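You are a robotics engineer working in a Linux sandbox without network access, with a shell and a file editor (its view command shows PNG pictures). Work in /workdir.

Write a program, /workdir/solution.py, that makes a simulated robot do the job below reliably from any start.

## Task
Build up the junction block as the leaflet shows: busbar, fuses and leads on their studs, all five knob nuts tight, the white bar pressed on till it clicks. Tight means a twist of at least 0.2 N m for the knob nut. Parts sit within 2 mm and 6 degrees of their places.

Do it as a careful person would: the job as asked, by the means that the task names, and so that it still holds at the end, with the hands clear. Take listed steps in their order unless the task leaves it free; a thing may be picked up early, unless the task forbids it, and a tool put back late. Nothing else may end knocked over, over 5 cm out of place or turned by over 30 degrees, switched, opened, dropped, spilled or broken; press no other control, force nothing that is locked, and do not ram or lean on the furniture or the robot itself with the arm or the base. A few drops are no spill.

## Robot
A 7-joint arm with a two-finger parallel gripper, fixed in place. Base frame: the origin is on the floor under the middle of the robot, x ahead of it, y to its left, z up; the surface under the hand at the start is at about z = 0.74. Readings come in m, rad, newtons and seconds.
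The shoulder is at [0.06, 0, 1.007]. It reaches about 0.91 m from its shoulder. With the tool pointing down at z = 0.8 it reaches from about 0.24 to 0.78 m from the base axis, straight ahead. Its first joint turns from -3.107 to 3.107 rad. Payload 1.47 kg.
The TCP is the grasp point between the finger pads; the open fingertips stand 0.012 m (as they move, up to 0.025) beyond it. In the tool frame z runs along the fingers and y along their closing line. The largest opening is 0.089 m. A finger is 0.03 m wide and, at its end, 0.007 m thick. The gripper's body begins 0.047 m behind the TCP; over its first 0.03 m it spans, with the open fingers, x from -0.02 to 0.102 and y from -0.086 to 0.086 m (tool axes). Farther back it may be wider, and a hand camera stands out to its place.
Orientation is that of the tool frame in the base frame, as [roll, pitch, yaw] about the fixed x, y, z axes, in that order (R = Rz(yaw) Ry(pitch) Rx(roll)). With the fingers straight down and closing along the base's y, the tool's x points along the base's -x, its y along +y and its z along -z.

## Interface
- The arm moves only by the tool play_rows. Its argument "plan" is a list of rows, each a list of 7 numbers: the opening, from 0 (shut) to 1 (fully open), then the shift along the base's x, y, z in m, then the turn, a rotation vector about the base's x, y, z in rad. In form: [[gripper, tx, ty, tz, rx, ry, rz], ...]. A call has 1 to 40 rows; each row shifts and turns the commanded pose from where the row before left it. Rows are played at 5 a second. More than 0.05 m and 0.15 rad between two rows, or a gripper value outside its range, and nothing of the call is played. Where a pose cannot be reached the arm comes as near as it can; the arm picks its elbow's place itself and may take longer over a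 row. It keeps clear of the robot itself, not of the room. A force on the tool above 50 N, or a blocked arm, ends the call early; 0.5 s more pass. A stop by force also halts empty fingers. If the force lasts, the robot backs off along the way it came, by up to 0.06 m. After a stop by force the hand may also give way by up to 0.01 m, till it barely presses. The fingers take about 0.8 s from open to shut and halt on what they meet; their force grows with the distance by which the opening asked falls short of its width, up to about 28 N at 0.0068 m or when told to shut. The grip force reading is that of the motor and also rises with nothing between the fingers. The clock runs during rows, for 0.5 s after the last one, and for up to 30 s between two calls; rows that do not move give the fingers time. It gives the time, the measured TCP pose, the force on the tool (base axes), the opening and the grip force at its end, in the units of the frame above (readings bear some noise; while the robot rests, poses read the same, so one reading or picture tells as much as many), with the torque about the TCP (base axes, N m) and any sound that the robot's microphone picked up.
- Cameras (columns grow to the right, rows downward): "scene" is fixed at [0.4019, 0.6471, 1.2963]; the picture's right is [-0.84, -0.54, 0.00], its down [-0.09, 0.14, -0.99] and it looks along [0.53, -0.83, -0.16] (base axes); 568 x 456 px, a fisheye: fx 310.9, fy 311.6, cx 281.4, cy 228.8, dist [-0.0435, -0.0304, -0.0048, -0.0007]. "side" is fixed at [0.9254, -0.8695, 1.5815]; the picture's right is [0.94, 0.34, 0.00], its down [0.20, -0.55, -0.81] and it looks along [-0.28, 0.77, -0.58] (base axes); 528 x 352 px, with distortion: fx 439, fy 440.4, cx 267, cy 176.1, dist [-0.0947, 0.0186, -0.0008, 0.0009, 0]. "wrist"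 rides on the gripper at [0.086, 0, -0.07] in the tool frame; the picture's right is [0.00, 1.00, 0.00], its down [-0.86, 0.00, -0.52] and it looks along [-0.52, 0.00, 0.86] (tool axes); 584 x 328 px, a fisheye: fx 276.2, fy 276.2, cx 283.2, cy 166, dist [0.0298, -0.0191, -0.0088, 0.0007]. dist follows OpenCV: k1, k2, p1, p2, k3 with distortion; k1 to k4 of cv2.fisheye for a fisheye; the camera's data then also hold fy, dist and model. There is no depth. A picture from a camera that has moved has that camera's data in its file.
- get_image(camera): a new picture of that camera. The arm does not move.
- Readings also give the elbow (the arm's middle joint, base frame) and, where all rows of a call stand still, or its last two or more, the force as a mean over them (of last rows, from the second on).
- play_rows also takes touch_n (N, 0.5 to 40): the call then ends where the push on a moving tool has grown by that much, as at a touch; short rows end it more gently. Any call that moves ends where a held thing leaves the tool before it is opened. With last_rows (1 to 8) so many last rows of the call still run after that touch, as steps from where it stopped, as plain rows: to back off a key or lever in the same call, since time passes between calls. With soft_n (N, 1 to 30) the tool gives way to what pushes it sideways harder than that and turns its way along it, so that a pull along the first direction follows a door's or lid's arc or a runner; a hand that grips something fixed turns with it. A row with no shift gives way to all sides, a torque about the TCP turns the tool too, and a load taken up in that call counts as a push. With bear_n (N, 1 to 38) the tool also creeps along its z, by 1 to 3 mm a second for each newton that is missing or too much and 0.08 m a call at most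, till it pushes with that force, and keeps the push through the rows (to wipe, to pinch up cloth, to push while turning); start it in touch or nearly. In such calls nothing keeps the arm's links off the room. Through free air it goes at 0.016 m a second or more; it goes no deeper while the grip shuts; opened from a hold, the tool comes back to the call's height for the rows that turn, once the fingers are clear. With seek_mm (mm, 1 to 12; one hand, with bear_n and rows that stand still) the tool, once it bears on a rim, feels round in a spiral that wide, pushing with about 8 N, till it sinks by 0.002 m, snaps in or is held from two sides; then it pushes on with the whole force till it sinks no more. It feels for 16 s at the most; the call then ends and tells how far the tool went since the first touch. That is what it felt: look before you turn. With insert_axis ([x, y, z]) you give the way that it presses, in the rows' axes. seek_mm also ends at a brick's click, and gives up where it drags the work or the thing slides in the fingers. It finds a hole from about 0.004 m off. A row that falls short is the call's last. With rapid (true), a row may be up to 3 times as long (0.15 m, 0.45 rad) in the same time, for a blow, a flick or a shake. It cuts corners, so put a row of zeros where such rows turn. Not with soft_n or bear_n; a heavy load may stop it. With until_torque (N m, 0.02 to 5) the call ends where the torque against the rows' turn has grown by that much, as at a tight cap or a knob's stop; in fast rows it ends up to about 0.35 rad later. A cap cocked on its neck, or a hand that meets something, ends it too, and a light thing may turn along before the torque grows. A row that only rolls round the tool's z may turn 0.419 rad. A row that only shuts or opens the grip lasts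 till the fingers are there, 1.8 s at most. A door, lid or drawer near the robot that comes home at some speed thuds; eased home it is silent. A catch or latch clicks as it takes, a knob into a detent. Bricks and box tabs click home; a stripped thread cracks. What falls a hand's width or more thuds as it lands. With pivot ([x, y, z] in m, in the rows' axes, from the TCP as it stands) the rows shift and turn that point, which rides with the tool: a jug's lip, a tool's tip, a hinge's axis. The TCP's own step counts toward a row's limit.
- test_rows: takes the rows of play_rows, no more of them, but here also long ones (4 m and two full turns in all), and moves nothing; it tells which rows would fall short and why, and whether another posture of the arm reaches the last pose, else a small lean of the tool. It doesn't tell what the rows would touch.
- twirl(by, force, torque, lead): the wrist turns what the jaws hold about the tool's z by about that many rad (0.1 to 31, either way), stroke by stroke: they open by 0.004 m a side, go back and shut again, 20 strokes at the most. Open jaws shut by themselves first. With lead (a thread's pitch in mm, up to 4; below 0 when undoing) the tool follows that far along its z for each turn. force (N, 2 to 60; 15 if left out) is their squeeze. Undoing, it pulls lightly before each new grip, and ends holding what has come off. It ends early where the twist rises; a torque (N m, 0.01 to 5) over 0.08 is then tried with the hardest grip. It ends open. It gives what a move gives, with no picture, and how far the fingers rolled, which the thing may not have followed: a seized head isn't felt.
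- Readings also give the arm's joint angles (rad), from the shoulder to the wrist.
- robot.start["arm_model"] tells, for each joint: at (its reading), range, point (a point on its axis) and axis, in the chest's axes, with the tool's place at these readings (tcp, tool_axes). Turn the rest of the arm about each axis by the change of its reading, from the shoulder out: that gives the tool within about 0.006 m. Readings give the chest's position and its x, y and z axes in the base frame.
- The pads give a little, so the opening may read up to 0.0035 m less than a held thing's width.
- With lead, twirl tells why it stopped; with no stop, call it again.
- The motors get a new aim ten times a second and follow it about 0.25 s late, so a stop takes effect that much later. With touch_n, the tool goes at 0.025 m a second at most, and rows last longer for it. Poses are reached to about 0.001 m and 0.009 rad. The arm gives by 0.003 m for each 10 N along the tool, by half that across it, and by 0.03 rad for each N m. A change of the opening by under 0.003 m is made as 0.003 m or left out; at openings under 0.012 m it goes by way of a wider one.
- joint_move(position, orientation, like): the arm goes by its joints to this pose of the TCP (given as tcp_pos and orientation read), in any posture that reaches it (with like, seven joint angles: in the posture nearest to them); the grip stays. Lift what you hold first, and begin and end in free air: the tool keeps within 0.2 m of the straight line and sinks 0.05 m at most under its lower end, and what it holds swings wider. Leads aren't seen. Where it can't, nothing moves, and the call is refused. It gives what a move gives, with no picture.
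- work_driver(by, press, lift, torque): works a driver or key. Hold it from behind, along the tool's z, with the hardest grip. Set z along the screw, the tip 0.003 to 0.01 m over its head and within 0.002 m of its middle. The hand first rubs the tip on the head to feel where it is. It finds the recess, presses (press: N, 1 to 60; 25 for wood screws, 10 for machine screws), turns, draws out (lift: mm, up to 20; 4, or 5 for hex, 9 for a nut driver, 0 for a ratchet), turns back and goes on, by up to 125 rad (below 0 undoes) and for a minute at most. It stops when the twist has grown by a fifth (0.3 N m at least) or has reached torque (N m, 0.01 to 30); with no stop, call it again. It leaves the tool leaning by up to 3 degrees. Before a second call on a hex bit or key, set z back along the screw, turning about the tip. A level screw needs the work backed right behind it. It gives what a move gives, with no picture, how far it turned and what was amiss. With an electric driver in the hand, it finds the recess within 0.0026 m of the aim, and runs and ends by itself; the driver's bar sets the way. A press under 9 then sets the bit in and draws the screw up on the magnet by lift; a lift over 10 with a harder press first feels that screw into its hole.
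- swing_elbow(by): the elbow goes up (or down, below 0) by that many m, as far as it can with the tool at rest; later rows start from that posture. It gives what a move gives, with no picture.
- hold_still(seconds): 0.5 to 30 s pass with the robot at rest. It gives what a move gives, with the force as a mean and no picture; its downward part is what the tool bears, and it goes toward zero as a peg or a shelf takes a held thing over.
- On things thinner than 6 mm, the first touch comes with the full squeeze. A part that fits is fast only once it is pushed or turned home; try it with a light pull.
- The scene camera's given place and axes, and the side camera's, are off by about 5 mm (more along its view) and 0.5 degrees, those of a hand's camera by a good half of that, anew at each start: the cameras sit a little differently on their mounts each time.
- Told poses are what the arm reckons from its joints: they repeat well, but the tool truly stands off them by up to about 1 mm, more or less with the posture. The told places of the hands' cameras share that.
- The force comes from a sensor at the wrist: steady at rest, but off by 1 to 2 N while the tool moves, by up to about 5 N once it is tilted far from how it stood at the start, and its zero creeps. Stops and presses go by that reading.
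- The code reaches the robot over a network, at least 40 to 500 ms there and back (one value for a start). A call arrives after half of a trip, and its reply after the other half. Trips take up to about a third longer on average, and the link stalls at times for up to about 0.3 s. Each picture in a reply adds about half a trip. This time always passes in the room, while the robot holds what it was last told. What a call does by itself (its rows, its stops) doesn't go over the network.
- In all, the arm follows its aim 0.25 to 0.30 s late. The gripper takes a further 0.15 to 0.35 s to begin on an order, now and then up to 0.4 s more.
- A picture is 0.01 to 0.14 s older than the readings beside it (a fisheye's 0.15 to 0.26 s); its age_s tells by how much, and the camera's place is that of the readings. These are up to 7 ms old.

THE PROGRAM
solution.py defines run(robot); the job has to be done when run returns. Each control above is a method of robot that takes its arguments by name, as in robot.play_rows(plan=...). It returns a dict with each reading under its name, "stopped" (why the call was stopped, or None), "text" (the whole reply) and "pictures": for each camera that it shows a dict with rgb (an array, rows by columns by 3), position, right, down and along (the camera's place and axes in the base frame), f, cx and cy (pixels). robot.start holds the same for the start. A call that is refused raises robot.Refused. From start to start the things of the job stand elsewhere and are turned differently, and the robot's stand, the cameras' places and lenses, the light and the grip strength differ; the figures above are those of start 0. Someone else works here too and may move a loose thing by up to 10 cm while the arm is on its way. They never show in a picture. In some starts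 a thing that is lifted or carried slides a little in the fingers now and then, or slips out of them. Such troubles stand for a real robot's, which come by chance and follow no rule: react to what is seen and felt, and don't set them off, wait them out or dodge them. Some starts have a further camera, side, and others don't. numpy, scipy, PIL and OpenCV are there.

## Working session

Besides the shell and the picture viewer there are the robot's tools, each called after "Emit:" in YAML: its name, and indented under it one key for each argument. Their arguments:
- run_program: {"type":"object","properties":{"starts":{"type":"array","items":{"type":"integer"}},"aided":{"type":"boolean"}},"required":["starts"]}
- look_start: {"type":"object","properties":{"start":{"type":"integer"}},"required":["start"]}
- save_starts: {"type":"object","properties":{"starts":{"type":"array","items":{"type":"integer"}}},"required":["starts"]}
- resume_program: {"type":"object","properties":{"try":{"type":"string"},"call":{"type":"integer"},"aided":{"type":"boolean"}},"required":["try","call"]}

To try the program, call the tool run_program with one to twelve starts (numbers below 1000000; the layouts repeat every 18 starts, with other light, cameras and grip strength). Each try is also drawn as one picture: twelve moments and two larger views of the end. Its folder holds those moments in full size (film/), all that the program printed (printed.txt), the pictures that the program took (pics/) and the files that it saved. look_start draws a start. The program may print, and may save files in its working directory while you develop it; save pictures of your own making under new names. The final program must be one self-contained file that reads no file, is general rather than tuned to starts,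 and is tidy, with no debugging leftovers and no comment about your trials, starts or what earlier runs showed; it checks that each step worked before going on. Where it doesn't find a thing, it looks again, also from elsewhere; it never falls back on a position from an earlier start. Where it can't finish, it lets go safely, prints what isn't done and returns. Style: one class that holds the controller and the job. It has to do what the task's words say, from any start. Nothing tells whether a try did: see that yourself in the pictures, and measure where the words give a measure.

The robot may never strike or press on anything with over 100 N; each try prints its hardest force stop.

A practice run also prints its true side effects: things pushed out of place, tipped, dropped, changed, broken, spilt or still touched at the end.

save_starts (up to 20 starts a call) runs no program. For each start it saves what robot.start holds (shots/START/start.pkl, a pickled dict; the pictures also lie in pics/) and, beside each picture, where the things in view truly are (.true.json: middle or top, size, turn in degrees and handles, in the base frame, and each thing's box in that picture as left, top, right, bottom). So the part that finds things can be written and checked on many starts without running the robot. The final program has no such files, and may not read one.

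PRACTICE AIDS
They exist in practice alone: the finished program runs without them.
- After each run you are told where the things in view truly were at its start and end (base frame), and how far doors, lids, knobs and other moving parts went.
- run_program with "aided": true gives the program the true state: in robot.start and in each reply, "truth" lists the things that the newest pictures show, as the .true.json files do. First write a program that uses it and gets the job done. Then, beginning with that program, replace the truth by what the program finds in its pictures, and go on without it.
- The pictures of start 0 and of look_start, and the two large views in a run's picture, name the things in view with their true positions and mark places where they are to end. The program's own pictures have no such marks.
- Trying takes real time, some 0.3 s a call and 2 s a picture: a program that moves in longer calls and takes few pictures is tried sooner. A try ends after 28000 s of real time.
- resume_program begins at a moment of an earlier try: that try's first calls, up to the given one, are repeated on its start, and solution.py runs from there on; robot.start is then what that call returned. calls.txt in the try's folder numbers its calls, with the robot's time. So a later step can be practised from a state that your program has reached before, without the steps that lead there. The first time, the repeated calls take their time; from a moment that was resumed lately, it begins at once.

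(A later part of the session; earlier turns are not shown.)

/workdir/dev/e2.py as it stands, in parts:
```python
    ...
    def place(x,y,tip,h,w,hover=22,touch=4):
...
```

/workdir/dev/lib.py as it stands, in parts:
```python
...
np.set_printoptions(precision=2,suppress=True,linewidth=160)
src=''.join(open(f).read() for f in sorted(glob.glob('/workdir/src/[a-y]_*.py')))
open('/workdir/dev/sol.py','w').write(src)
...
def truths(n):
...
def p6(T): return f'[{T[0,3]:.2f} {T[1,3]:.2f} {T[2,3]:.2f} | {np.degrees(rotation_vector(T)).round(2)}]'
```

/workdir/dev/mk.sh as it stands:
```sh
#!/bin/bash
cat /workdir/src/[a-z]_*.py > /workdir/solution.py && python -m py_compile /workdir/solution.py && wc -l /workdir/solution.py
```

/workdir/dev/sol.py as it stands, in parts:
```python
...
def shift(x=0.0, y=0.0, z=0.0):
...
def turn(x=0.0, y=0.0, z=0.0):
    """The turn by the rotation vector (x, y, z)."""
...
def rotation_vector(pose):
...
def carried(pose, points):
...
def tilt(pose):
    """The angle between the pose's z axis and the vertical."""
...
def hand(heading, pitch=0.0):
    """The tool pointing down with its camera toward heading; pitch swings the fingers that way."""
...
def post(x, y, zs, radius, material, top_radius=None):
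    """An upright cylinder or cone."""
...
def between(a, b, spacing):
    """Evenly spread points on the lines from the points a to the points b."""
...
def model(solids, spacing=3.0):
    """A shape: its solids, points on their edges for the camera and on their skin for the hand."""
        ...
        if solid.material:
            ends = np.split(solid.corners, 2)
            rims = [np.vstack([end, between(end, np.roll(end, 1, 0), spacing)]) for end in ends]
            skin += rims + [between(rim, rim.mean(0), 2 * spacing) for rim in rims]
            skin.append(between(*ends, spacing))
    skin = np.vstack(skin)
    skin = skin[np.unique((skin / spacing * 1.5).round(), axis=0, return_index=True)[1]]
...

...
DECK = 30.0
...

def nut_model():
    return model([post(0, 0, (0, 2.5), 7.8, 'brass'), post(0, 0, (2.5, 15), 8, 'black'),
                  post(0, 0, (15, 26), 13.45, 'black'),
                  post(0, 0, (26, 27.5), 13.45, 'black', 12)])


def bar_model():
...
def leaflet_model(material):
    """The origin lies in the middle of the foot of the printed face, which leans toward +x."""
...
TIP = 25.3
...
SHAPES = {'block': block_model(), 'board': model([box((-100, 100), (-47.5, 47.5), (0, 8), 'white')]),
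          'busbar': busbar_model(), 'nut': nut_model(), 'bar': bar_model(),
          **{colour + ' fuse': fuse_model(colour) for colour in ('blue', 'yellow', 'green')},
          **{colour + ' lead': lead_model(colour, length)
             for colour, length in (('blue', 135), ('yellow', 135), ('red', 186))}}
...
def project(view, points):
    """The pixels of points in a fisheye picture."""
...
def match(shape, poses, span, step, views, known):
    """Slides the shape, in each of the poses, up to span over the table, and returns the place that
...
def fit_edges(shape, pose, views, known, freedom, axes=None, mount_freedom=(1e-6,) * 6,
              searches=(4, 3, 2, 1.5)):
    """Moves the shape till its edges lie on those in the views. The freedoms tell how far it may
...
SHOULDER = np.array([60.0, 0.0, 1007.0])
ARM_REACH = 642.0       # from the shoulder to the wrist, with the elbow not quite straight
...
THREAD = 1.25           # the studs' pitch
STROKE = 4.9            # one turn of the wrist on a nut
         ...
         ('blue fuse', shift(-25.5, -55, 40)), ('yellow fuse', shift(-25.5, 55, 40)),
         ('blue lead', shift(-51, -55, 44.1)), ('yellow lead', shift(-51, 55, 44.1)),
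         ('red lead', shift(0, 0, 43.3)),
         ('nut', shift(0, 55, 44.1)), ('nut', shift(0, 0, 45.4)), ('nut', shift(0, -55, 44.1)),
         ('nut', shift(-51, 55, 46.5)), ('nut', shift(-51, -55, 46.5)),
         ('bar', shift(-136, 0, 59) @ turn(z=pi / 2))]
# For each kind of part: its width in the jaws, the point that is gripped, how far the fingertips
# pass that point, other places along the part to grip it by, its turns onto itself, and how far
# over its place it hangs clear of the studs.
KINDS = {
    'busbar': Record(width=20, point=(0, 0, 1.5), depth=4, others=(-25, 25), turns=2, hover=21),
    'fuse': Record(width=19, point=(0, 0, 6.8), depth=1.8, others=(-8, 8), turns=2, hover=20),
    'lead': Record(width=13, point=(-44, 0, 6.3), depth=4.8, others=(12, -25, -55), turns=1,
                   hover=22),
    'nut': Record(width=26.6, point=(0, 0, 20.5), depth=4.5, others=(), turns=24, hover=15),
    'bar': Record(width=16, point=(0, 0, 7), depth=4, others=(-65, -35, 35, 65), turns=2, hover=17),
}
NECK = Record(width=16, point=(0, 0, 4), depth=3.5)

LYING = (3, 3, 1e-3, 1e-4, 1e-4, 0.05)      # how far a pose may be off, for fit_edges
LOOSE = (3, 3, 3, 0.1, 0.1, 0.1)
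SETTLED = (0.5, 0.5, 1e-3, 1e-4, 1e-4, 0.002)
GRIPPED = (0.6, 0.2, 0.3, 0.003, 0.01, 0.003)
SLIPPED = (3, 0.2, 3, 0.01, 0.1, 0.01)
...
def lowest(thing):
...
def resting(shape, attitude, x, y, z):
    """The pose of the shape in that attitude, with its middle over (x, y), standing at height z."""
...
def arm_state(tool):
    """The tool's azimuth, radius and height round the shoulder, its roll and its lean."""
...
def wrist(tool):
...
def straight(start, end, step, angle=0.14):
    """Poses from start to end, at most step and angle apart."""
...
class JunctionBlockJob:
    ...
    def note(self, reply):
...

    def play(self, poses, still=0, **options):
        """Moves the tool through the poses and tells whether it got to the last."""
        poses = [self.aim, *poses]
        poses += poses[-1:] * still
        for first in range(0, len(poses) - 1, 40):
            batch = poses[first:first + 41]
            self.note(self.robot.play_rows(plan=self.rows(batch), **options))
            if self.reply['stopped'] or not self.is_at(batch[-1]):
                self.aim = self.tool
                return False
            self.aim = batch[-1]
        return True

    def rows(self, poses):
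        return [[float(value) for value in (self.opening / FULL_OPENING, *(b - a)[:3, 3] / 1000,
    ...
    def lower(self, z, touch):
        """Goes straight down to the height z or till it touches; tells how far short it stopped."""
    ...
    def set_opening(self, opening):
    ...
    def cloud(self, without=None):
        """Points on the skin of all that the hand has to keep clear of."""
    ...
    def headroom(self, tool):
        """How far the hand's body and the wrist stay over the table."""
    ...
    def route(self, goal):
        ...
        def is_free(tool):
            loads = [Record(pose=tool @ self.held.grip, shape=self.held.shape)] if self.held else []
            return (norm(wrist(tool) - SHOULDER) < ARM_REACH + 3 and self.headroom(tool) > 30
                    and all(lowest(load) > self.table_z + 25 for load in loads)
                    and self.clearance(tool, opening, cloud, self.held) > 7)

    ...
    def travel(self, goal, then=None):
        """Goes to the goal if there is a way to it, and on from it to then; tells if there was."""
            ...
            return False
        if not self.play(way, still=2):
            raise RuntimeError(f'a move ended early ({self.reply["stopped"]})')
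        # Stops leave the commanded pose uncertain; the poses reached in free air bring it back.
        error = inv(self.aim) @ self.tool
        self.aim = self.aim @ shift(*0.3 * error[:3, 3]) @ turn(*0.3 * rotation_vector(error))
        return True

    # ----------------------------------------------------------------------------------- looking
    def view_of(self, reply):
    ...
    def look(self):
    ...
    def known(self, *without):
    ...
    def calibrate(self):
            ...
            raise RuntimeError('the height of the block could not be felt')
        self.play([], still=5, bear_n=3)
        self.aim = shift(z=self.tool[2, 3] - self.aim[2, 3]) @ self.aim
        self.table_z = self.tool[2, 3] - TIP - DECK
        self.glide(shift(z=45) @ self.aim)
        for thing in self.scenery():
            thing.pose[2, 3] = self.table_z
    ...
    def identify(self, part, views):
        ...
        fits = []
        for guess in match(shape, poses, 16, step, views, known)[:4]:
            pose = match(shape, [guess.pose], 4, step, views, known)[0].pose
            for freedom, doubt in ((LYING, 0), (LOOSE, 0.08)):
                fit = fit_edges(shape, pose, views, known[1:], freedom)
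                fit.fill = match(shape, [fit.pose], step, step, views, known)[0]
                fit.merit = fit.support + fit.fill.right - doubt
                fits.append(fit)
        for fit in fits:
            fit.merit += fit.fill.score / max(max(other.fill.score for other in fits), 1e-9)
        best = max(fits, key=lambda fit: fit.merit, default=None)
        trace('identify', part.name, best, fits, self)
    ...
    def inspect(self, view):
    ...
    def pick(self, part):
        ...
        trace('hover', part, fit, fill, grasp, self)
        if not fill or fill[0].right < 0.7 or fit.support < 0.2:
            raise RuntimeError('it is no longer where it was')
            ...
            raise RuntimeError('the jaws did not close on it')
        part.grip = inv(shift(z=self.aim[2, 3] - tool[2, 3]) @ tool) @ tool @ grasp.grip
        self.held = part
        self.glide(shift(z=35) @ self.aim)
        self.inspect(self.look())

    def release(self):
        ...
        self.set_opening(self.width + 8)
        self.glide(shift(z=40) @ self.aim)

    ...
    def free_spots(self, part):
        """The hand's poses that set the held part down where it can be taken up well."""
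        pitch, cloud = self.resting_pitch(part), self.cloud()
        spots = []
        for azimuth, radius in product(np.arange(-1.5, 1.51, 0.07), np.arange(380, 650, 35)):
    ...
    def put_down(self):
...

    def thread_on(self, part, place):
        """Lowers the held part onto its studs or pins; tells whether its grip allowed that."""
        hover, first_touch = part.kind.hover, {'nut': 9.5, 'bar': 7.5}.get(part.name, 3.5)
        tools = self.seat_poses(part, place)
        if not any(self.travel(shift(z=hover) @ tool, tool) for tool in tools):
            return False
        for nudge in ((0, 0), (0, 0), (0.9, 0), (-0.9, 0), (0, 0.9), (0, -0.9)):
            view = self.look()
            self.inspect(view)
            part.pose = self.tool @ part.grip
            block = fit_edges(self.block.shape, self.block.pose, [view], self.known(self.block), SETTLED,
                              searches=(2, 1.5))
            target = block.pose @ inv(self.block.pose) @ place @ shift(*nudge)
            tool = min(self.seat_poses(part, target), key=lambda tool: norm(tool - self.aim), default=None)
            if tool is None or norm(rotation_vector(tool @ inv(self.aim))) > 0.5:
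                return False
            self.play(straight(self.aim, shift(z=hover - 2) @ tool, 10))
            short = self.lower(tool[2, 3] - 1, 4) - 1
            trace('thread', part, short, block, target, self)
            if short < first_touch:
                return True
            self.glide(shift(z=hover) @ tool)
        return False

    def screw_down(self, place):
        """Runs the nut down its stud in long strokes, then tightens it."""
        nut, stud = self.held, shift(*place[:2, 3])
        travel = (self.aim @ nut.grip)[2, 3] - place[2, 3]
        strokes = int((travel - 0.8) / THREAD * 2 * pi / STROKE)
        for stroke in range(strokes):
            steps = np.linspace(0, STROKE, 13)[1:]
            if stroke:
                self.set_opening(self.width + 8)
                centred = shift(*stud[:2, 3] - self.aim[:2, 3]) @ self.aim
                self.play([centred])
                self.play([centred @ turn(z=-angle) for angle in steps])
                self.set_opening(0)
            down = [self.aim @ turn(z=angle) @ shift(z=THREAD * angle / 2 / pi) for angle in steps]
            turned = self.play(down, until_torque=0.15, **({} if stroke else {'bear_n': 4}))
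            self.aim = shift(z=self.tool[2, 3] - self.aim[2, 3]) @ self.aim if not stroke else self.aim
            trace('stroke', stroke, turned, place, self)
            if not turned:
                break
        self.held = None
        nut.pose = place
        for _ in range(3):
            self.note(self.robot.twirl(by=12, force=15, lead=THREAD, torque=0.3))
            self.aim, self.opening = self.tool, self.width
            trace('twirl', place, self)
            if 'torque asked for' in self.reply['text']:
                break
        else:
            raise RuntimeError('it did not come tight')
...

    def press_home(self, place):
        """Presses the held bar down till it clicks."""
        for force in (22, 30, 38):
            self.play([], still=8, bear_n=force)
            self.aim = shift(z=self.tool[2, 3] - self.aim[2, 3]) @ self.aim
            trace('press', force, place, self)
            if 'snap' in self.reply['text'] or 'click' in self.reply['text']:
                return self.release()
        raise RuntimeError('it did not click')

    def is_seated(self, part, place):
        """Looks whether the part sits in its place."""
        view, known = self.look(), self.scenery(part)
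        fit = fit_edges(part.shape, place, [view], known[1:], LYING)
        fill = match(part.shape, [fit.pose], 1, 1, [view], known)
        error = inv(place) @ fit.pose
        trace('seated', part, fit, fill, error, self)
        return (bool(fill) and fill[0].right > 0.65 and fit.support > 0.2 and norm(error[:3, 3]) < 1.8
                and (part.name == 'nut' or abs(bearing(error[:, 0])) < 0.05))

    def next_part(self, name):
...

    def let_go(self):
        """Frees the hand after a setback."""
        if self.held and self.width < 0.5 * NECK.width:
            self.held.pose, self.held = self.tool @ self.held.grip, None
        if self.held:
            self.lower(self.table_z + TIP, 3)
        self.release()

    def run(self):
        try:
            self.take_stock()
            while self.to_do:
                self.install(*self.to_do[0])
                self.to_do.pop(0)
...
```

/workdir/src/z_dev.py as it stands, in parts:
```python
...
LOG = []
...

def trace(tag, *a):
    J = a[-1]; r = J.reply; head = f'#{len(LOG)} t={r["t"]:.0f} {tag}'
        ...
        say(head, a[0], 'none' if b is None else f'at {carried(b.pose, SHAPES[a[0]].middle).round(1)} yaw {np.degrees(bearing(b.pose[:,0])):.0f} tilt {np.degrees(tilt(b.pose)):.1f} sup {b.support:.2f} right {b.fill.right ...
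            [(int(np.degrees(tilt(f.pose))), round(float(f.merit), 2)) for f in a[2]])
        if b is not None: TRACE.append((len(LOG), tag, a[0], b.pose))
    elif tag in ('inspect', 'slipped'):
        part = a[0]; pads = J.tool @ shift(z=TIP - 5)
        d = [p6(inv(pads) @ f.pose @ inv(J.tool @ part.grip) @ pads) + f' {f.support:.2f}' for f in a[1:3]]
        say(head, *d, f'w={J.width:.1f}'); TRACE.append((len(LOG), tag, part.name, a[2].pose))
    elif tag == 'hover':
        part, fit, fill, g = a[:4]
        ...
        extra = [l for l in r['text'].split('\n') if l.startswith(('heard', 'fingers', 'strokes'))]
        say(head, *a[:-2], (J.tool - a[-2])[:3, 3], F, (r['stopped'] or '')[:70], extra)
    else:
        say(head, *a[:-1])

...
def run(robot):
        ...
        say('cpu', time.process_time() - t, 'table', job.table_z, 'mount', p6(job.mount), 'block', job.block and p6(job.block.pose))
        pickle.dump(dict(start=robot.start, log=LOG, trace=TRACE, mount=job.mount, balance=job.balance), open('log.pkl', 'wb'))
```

View /workdir/v/a.png

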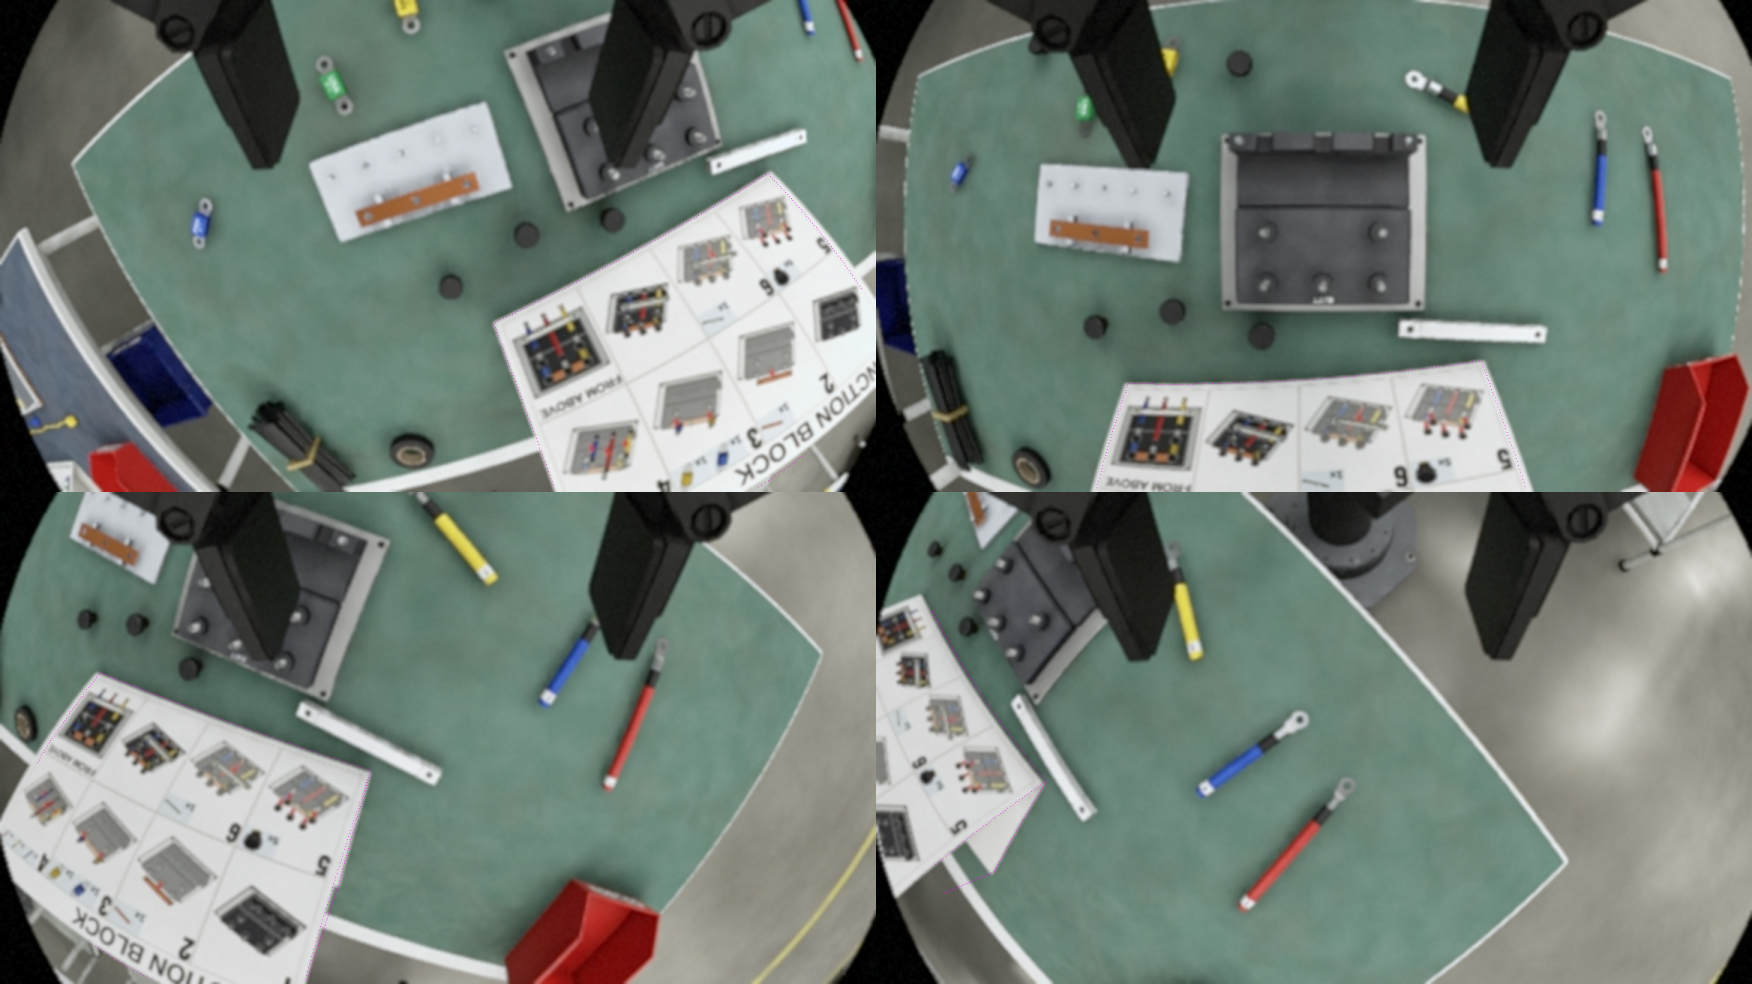

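```bash
cd /workdir && git init -q . 2>/dev/null; printf 'runs\nshots\nv\nstart*\n__pycache__\ndev/sol.py\n' > .gitignore; git add -A >/dev/null 2>&1; git -c user.name=me -c user.email=me@x commit -qm first; cat > dev/ed.py <<'EOF'
import re
def sub(path,old,new,count=1):
    p='/workdir/src/'+path; s=open(p).read()
    assert s.count(old)>=1,('missing',old[:70])
    assert count!=1 or s.count(old)==1,('multiple',old[:70])
    open(p,'w').write(s.replace(old,new))
def method(name,new,path='c_job.py',indent='    '):
    p='/workdir/src/'+path; s=open(p).read()
    m=re.search(r'^'+indent+r'def '+name+r'\(.*?(?=^\n+(?:'+indent+r'def |'+indent+r'# ---|def |class |# ---|[A-Z_]+ =)|\Z)',s,re.S|re.M)
    assert m,name
    open(p,'w').write(s[:m.start()]+(new.strip('\n')+'\n' if new else '')+s[m.end()+(0 if new else 1):])
EOF
cd dev && python - <<'EOF'
from ed import *
A,B,C='a_geometry.py','b_vision.py','c_job.py'
sub(A,'''            ends = np.split(solid.corners, 2)
            rims = [np.vstack([end, between(end, np.roll(end, 1, 0), spacing)]) for end in ends]
            skin += rims + [between(rim, rim.mean(0), 2 * spacing) for rim in rims]
            skin.append(between(*ends, spacing))
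''','''            ends = np.array(np.split(solid.corners, 2)).swapaxes(0, 1)
            rims = np.vstack([ends, between(ends, np.roll(ends, 1, 0), spacing).reshape(-1, 2, 3)])
            skin += [rims.reshape(-1, 3), between(rims, rims.mean(0), 2 * spacing),
                     between(rims[:, 0], rims[:, 1], spacing)]
''')
method('nut_model','''
def nut_model():
    return model([post(0, 0, (0, 4.8), 7.8, 'brass'), post(0, 0, (4.8, 15.8), 7.9, 'black', 8.9),
                  post(0, 0, (15.8, 26.3), 13.45, 'black'),
                  post(0, 0, (26.3, 27.5), 13.45, 'black', 12.4)])
''',A,'')
sub(C,"""         ('blue lead', shift(-51, -55, 44.1)), ('yellow lead', shift(-51, 55, 44.1)),
         ('red lead', shift(0, 0, 43.3)),
         ('nut', shift(0, 55, 44.1)), ('nut', shift(0, 0, 45.4)), ('nut', shift(0, -55, 44.1)),
         ('nut', shift(-51, 55, 46.5)), ('nut', shift(-51, -55, 46.5)),""",
"""         ('blue lead', shift(-51, -55, 44.7)), ('yellow lead', shift(-51, 55, 44.7)),
         ('red lead', shift(0, 0, 43.5)),
         ('nut', shift(0, 55, 44.3)), ('nut', shift(0, 0, 46)), ('nut', shift(0, -55, 44.3)),
         ('nut', shift(-51, 55, 47.2)), ('nut', shift(-51, -55, 47.2)),""")
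method('play','''
    def play(self, poses, still=0, **options):
        """Moves the tool through the poses and tells whether it got to the last."""
        poses = [self.aim, *poses]
        poses += poses[-1:] * still
        for first in range(0, len(poses) - 1, 40):
            batch = poses[first:first + 41]
            self.note(self.robot.play_rows(plan=self.rows(batch), **options))
            if self.reply['stopped'] or 'out of reach' in self.reply['text']:
                self.aim = self.tool
                return False
            self.aim = batch[-1]
        return True
''')
method('is_at','')
method('glide','''
    def glide(self, goal, way=None):
        """Moves through free air, straight or along the way, and makes sure that it arrives."""
        for _ in range(3):
            if not self.play(way or straight(self.aim, goal, 15), still=2):
                raise RuntimeError(f'a move ended early ({self.reply["stopped"] or "out of reach"})')
            # Contact leaves the commanded pose uncertain; the poses reached in free air restore it.
            error = inv(self.aim) @ self.tool
            if norm(error[:3, 3]) < 2 and norm(rotation_vector(error)) < 0.02:
                self.aim = self.aim @ shift(*0.3 * error[:3, 3]) @ turn(*0.3 * rotation_vector(error))
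                return
            self.aim, way = self.tool, None
        raise RuntimeError('the arm does not follow')

    def rise(self, height):
        self.glide(shift(z=height) @ self.aim)

    def bear(self, force, rows):
        """Pushes down with that force for a while, eases off and tells what was heard."""
        heard = ''
        for push in (force, 1):
            self.play([], still=rows, bear_n=push)
            heard += self.reply['text'].partition('heard:')[2]
        self.aim = shift(z=self.tool[2, 3] - self.aim[2, 3]) @ self.aim
        return heard
''')
sub(C,'''        if not self.play(way, still=2):
            raise RuntimeError(f'a move ended early ({self.reply["stopped"]})')
        # Stops leave the commanded pose uncertain; the poses reached in free air bring it back.
        error = inv(self.aim) @ self.tool
        self.aim = self.aim @ shift(*0.3 * error[:3, 3]) @ turn(*0.3 * rotation_vector(error))
        return True
''','''        self.glide(goal, way)
        return True
''')
sub(C,'''            return (norm(wrist(tool) - SHOULDER) < ARM_REACH + 3 and self.headroom(tool) > 30
                    and all(lowest(load) > self.table_z + 25 for load in loads)
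''','''            return (norm(wrist(tool) - SHOULDER) < ARM_REACH + 3 and self.headroom(tool) > 40
                    and carried(tool, (0, 0, TIP))[2] > self.table_z + 42
                    and all(lowest(load) > self.table_z + 38 for load in loads)
''')
sub(C,'''        self.play([], still=5, bear_n=3)
        self.aim = shift(z=self.tool[2, 3] - self.aim[2, 3]) @ self.aim
        self.table_z = self.tool[2, 3] - TIP - DECK
        self.glide(shift(z=45) @ self.aim)
''','''        self.bear(3, 4)
        self.table_z = self.tool[2, 3] - TIP - DECK
        self.rise(45)
''')
sub(C,'''        for guess in match(shape, poses, 16, step, views, known)[:4]:
            pose = match(shape, [guess.pose], 4, step, views, known)[0].pose
            for freedom, doubt in ((LYING, 0), (LOOSE, 0.08)):
                fit = fit_edges(shape, pose, views, known[1:], freedom)
                fit.fill = match(shape, [fit.pose], step, step, views, known)[0]
                fit.merit = fit.support + fit.fill.right - doubt
                fits.append(fit)
        for fit in fits:
            fit.merit += fit.fill.score / max(max(other.fill.score for other in fits), 1e-9)
''','''        guesses = [guess for guess in match(shape, poses, 16, step, views, known)[:4] if guess.score > 0]
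        for guess in guesses:
            lying, loose = (fit_edges(shape, guess.pose, views, known[1:], freedom)
                            for freedom in (LYING, LOOSE))
            apart = abs(lying.pose - loose.pose)[2] @ [shape.radius, shape.radius, 0, 1]
            for fit, doubt in [(lying, 0), (loose, 0.08)][:2 if apart > 3.5 else 1]:
                fit.fill = match(shape, [fit.pose], step, step, views, known)[0]
                fit.merit = fit.support + fit.fill.right + fit.fill.score / guesses[0].score - doubt
                fits.append(fit)
''')
method('inspect','''
    def fit_grip(self, view, freedom, move=np.eye(4)):
        """Fits the held part to the view, from its known grip, moved between the pads."""
        part, pads = self.held, self.tool @ shift(z=TIP - 5)
        return fit_edges(part.shape, pads @ move @ inv(pads) @ self.tool @ part.grip, [view], [],
                         freedom, pads)

    def grip_has_held(self, view):
        """Measures how the held part sits in the jaws, and tells whether it has stayed put."""
        part = self.held
        firm = self.fit_grip(view, GRIPPED)
        fits = [self.fit_grip(view, SLIPPED, shift(x, 0, z) @ turn(y=pitch))
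                for x, z, pitch in product((-8, -4, 0, 4, 8), (0, 4), (-0.2, 0, 0.2))]
        loose = max(fits, key=lambda fit: fit.support)
        before, after = (project(view, carried(pose, part.shape.corners))
                         for pose in (self.tool @ part.grip, loose.pose))
        slipped = norm(after - before, axis=1).mean() > 3 and loose.support > firm.support + 0.05
        trace('inspect', part, firm, loose, norm(after - before, axis=1).mean(), self)
        part.grip = inv(self.tool) @ (loose if slipped else firm).pose
        return not slipped
''')
sub(C,"GRIPPED = (0.6, 0.2, 0.3, 0.003, 0.01, 0.003)","GRIPPED = (0.6, 0.2, 0.02, 0.003, 0.003, 0.003)")
sub(C,"if not fill or fill[0].right < 0.7 or fit.support < 0.2:","if not fill or fill[0].right < 0.55 or fit.support < 0.2:")
sub(C,'''        part.grip = inv(shift(z=self.aim[2, 3] - tool[2, 3]) @ tool) @ tool @ grasp.grip
        self.held = part
        self.glide(shift(z=35) @ self.aim)
        self.inspect(self.look())
''','''        miss = carried(inv(tool), self.tool[:3, 3])
        part.grip, self.held = shift(-miss[0], 0, -miss[2]) @ grasp.grip, part
        trace('reference', part, self.fit_grip(self.look(), GRIPPED), self)
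        part.grip = inv(self.tool) @ self.fit_grip(self.view_of(LOG[-1][2]), GRIPPED).pose
        self.rise(35)
''')
sub(C,"self.glide(shift(z=40) @ self.aim)","self.rise(40)",2)
sub(C,"self.glide(shift(z=35) @ self.aim)","self.rise(35)")
sub(C,'''        pitch, cloud = self.resting_pitch(part), self.cloud()
''','''        pitch, cloud = self.resting_pitch(part), self.cloud()
''')
method('thread_on','''
    def thread_on(self, part, place):
        """Lowers the held part onto its studs or pins; tells whether its grip allowed that."""
        hover = part.kind.hover
        if not any(self.travel(shift(z=hover) @ tool, tool) for tool in self.seat_poses(part, place)):
            return False
        for nudge in NUDGES:
            view = self.look()
            if not self.grip_has_held(view) and part.name == 'nut':
                return False
            part.pose = self.tool @ part.grip
            block = fit_edges(self.block.shape, self.block.pose, [view], self.known(self.block), SETTLED,
                              searches=(2, 1.5))
            target = block.pose @ inv(self.block.pose) @ place @ shift(*nudge)
            tool = min(self.seat_poses(part, target), key=lambda tool: norm(tool - self.aim), default=None)
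            if tool is None or norm(rotation_vector(tool @ inv(self.aim))) > 0.5:
                return False
            self.play(straight(self.aim, shift(z=hover - 2) @ tool, 10))
            short = self.lower(tool[2, 3] - 2, 4) - 2
            trace('thread', part, short, block, target, self)
            if short < part.kind.rest and (part.name != 'nut' or self.start_thread()):
                return True
            self.glide(shift(z=hover) @ tool, straight(self.aim, shift(z=hover) @ self.aim, 10)[:1]
                       and None)
        return False

    def stroke(self, start, angle):
        """The poses that turn a nut down its thread by the angle."""
        return [start @ turn(z=part * angle) @ shift(z=part * angle / (2 * pi) * THREAD)
                for part in np.arange(1, 13) / 12]

    def start_thread(self):
        """Turns the nut onto its stud and tries with a light pull whether the thread has taken."""
        start = self.aim
        free = self.play(self.stroke(start, STROKE), bear_n=4, until_torque=0.15)
        self.bear(1, 2)
        turned = self.aim
        fast = not self.play(straight(turned, shift(z=4) @ turned, 1), touch_n=3)
        trace('start', free, fast, (self.tool - start)[2, 3], (turned - start)[2, 3], self)
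        if fast and self.reply['stopped'] and 'left the tool' in self.reply['stopped']:
            raise RuntimeError('it slipped out of the jaws')
        self.aim = shift(z=self.tool[2, 3] - turned[2, 3]) @ turned
        if fast and free:
            return True
        angle = (arm_state(start)[3] - arm_state(turned)[3]) % (2 * pi)
        self.play(self.stroke(self.aim, -angle))
        return False
''')
sub(C,'''            self.glide(shift(z=hover) @ tool, straight(self.aim, shift(z=hover) @ self.aim, 10)[:1]
                       and None)
''','''            self.glide(shift(z=hover) @ tool)
''')
method('screw_down','''
    def screw_down(self, place):
        """Runs the started nut down its stud in long strokes, then tightens it."""
        nut, self.held = self.held, None
        nut.pose = self.aim @ nut.grip
        left = nut.pose[2, 3] - place[2, 3]
        end = shift(*nut.pose[:2, 3] - self.aim[:2, 3]) @ self.aim
        while left > 1.6:
            self.set_opening(self.width + 8)
            self.glide(end)
            self.play([end @ turn(z=-part * STROKE) for part in np.arange(1, 13) / 12])
            self.set_opening(0)
            if abs(self.width - nut.kind.width) > 2.5:
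                raise RuntimeError('it came off its stud')
            turned = self.play(self.stroke(self.aim, STROKE), until_torque=0.15)
            trace('stroke', left, turned, place, self)
            if not turned:
                break
            end, left = self.aim, left - STROKE / (2 * pi) * THREAD
        for _ in range(3):
            self.note(self.robot.twirl(by=12, force=15, lead=THREAD, torque=0.3))
            self.aim, self.opening = self.tool, self.width
            trace('twirl', place, self)
            if 'torque asked for' in self.reply['text']:
                nut.pose = place
                return self.rise(40)
        raise RuntimeError('it did not come tight')
''')
method('press_home','''
    def press_home(self, place):
        """Lets go of the bar on its pins and presses it down with shut fingers till it clicks."""
        self.release()
        self.set_opening(0)
        top = SHAPES['bar'].high[2]
        for along, force in ((0, 24), (0, 31), (0, 38), (-55, 34), (55, 34)):
            tool = min((place @ shift(along, 0, top + TIP) @ hand(heading) for heading in (0, pi)),
                       key=lambda tool: norm(tool - self.aim))
            self.glide(shift(z=15) @ tool)
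            self.lower(tool[2, 3] - 4, 4)
            heard = self.bear(force, 9)
            trace('press', force, heard, tool, self)
            clicked = 'snap' in heard or 'click' in heard
            if clicked:
                self.rise(20)
                self.set_opening(40)
                return
        raise RuntimeError('it did not click')
''')
sub(C,"""and fit.support > 0.2 and norm(error[:3, 3]) < 1.8""","""and fit.support > 0.2 and norm(error[:3, 3]) < 3""")
method('let_go','''
    def let_go(self):
        """Frees the hand after a setback."""
        part = self.held
        if part and self.width < 0.4 * KINDS['lead'].width:
            x, y, _ = carried(self.tool @ part.grip, part.shape.middle)
            part.pose, self.held = resting(part.shape, self.tool @ part.grip, x, y, self.table_z), None
        if self.held:
            self.rise(20)
            self.put_down()
        else:
            self.release()
''')
sub(C,"""# pass that point, other places along the part to grip it by, its turns onto itself, and how far
# over its place it hangs clear of the studs.
KINDS = {
    'busbar': Record(width=20, point=(0, 0, 1.5), depth=4, others=(-25, 25), turns=2, hover=21),
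    'fuse': Record(width=19, point=(0, 0, 6.8), depth=1.8, others=(-8, 8), turns=2, hover=20),
    'lead': Record(width=13, point=(-44, 0, 6.3), depth=4.8, others=(12, -25, -55), turns=1,
                   hover=22),
    'nut': Record(width=26.6, point=(0, 0, 20.5), depth=4.5, others=(), turns=24, hover=15),
    'bar': Record(width=16, point=(0, 0, 7), depth=4, others=(-65, -35, 35, 65), turns=2, hover=17),
}
""","""# pass that point, other places along the part to grip it by, its turns onto itself, how far over
# its place it hangs clear of the studs, and how far over it it may come to rest once it is on them.
KINDS = {
    'busbar': Record(width=20, point=(0, 0, 1.5), depth=4, others=(-25, 25), turns=2, hover=21, rest=4.5),
    'fuse': Record(width=19, point=(0, 0, 6.8), depth=1.8, others=(-8, 8), turns=2, hover=20, rest=4.5),
    'lead': Record(width=13, point=(-44, 0, 6.3), depth=4.8, others=(12, -25, -55), turns=1, hover=22,
                   rest=4.5),
    'nut': Record(width=26.6, point=(0, 0, 20.5), depth=4.5, others=(), turns=24, hover=15, rest=11),
    'bar': Record(width=16, point=(0, 0, 7), depth=4, others=(-65, -35, 35, 65), turns=2, hover=17, rest=7),
}
NUDGES = [(0, 0), (0, 0), (0.8, 0), (-0.8, 0), (0, 0.8), (0, -0.8), (1.6, 0), (-1.6, 0)]
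""")
D='z_dev.py'
sub(D,'''    elif tag in ('inspect', 'slipped'):
        part = a[0]; pads = J.tool @ shift(z=TIP - 5)
        d = [p6(inv(pads) @ f.pose @ inv(J.tool @ part.grip) @ pads) + f' {f.support:.2f}' for f in a[1:3]]
        say(head, *d, f'w={J.width:.1f}'); TRACE.append((len(LOG), tag, part.name, a[2].pose))
''','''    elif tag in ('inspect', 'reference'):
        part = a[0]; pads = J.tool @ shift(z=TIP - 5); fits = [f for f in a[1:3] if hasattr(f, 'support')]
        d = [p6(inv(pads) @ f.pose @ inv(J.tool @ part.grip) @ pads) + f' {f.support:.2f}' for f in fits]
        say(head, *d, f'px {a[3]:.1f}' if tag == 'inspect' else '', f'w={J.width:.1f}', true_error(part.name, J.tool @ part.grip, J.tool))
        TRACE.append((len(LOG), tag, part.name, fits[-1].pose)); TRACE.append((len(LOG), tag + '0', part.name, J.tool @ part.grip))
''')
sub(D,'''            [(int(np.degrees(tilt(f.pose))), round(float(f.merit), 2)) for f in a[2]])
''','''            [(int(np.degrees(tilt(f.pose))), round(float(f.merit), 2)) for f in a[2] if abs(tilt(f.pose) - tilt(b.pose)) > .1][:2], '' if b is None else true_error(a[0], b.pose))
''')
sub(D,'''def trace(tag''','''def true_error(name, pose, frame=np.eye(4)):
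    truth = next((e[2]['truth'] for e in LOG[::-1] if e[0] == 'get_image' and e[2].get('truth')), [])
    words = name.replace('bar', 'clamp').replace('busclamp', 'busbar').split()
    c = carried(pose, SHAPES[name].middle)
    cand = [t for t in truth if all(w in t['name'] for w in words) and 'board' not in t['name']]
    if not cand: return ''
    t = min(cand, key=lambda t: norm(1000 * np.array(t['centre']) - c))
    return f'TRUE {((1000 * np.array(t["centre"]) - c) @ frame[:3, :3]).round(1)} tilt {t.get("tilt")}'


def trace(tag''')
sub(D,"say(head, *a[:-1])","say(head, *[round(float(x), 1) if isinstance(x, float) else x for x in a[:-1]], F)")
sub(D,"say(head, *a[:-2], (J.tool","say(head, *[round(float(x), 1) if isinstance(x, float) else x for x in a[:-2]], (J.tool")
sub(D,"mount=job.mount, balance=job.balance)","mount=job.mount, balance=job.balance, things=[(t.name, t.pose, t.done) for t in job.things], table=job.table_z)")
EOF
cd .. && dev/mk.sh && cd dev && python - <<'EOF'
from lib import *
print({k:len(s.skin) for k,s in SHAPES.items()},len(leaflet_model('any').skin))
for t in truths(24): print(t)
EOF
```

```text
1364 /workdir/solution.py
{'block': 15105, 'board': 6360, 'busbar': 1210, 'nut': 796, 'bar': 1890, 'blue fuse': 660, 'yellow fuse': 660, 'green fuse': 660, 'blue lead': 1288, 'yellow lead': 1288, 'red lead': 1662} 7591
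{'name': 'copper busbar', 'centre': [0.546, -0.252, 0.759], 'size': [0.134, 0.02, 0.003], 'yaw': -96.0, 'tilt': 0, 'foot_top_z': [0.758, 0.761]}
{'name': 'yellow strip fuse', 'centre': [0.354, -0.177, 0.747], 'size': [0.019, 0.068, 0.014], 'yaw': 79.0, 'tilt': 0, 'foot_top_z': [0.74, 0.754]}
{'name': 'blue strip fuse', 'centre': [0.461, -0.51, 0.747], 'size': [0.019, 0.068, 0.014], 'yaw': 42.0, 'tilt': 0, 'foot_top_z': [0.74, 0.754]}
{'name': 'red battery lead', 'centre': [0.498, 0.44, 0.746], 'size': [0.018, 0.195, 0.013], 'yaw': 98.0, 'tilt': 0, 'foot_top_z': [0.74, 0.753]}
{'name': 'yellow battery lead', 'centre': [0.406, 0.155, 0.746], 'size': [0.018, 0.144, 0.013], 'yaw': 154.0, 'tilt': 0, 'foot_top_z': [0.74, 0.753]}
{'name': 'blue battery lead', 'centre': [0.463, 0.335, 0.746], 'size': [0.018, 0.144, 0.013], 'yaw': 84.0, 'tilt': 0, 'foot_top_z': [0.74, 0.753]}
{'name': 'knob nut', 'centre': [0.63, -0.16, 0.754], 'size': [0.027, 0.027, 0.028], 'yaw': -132.0, 'tilt': 0, 'foot_top_z': [0.74, 0.767]}
{'name': 'knob nut', 'centre': [0.653, -0.063, 0.754], 'size': [0.027, 0.027, 0.028], 'yaw': 130.0, 'tilt': 0, 'foot_top_z': [0.74, 0.767]}
{'name': 'knob nut', 'centre': [0.306, -0.362, 0.754], 'size': [0.027, 0.027, 0.028], 'yaw': -172.0, 'tilt': 0, 'foot_top_z': [0.74, 0.767]}
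{'name': 'knob nut', 'centre': [0.653, -0.26, 0.754], 'size': [0.027, 0.027, 0.028], 'yaw': 81.0, 'tilt': 0, 'foot_top_z': [0.74, 0.767]}
{'name': 'knob nut', 'centre': [0.368, -0.088, 0.754], 'size': [0.027, 0.027, 0.028], 'yaw': -73.0, 'tilt': 0, 'foot_top_z': [0.74, 0.767]}
{'name': 'white clamp bar', 'centre': [0.654, 0.169, 0.747], 'size': [0.176, 0.016, 0.014], 'yaw': 85.0, 'tilt': 0, 'foot_top_z': [0.74, 0.754]}
{'name': 'green strip fuse', 'centre': [0.4, -0.28, 0.747], 'size': [0.019, 0.068, 0.014], 'yaw': -90.0, 'tilt': 0, 'foot_top_z': [0.74, 0.754]}
{'name': 'nut board', 'centre': [0.52, -0.249, 0.749], 'size': [0.2, 0.095, 0.018], 'yaw': -96.0, 'tilt': 0, 'foot_top_z': [0.74, 0.758]}
{'name': 'leaflet', 'centre': [0.804, -0.018, 0.873], 'size': [0.42, 0.193, 0.265], 'yaw': -85.0, 'tilt': 0, 'foot_top_z': [0.74, 1.005]}bash: git: command not found
```

```bash
cd /workdir && rm -f .gitignore && cd dev && python - <<'EOF'
from ed import *
sub('c_job.py','''        trace('reference', part, self.fit_grip(self.look(), GRIPPED), self)
        part.grip = inv(self.tool) @ self.fit_grip(self.view_of(LOG[-1][2]), GRIPPED).pose
''','''        fit = self.fit_grip(self.look(), GRIPPED)
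        trace('reference', part, fit, self)
        part.grip = inv(self.tool) @ fit.pose
''')
EOF
cd .. && cat >> dev/mk.sh <<'EOF'
mkdir -p /workdir/old && cp /workdir/solution.py /workdir/old/$(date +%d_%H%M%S).py
EOF
dev/mk.sh
```

```text
1365 /workdir/solution.py
```

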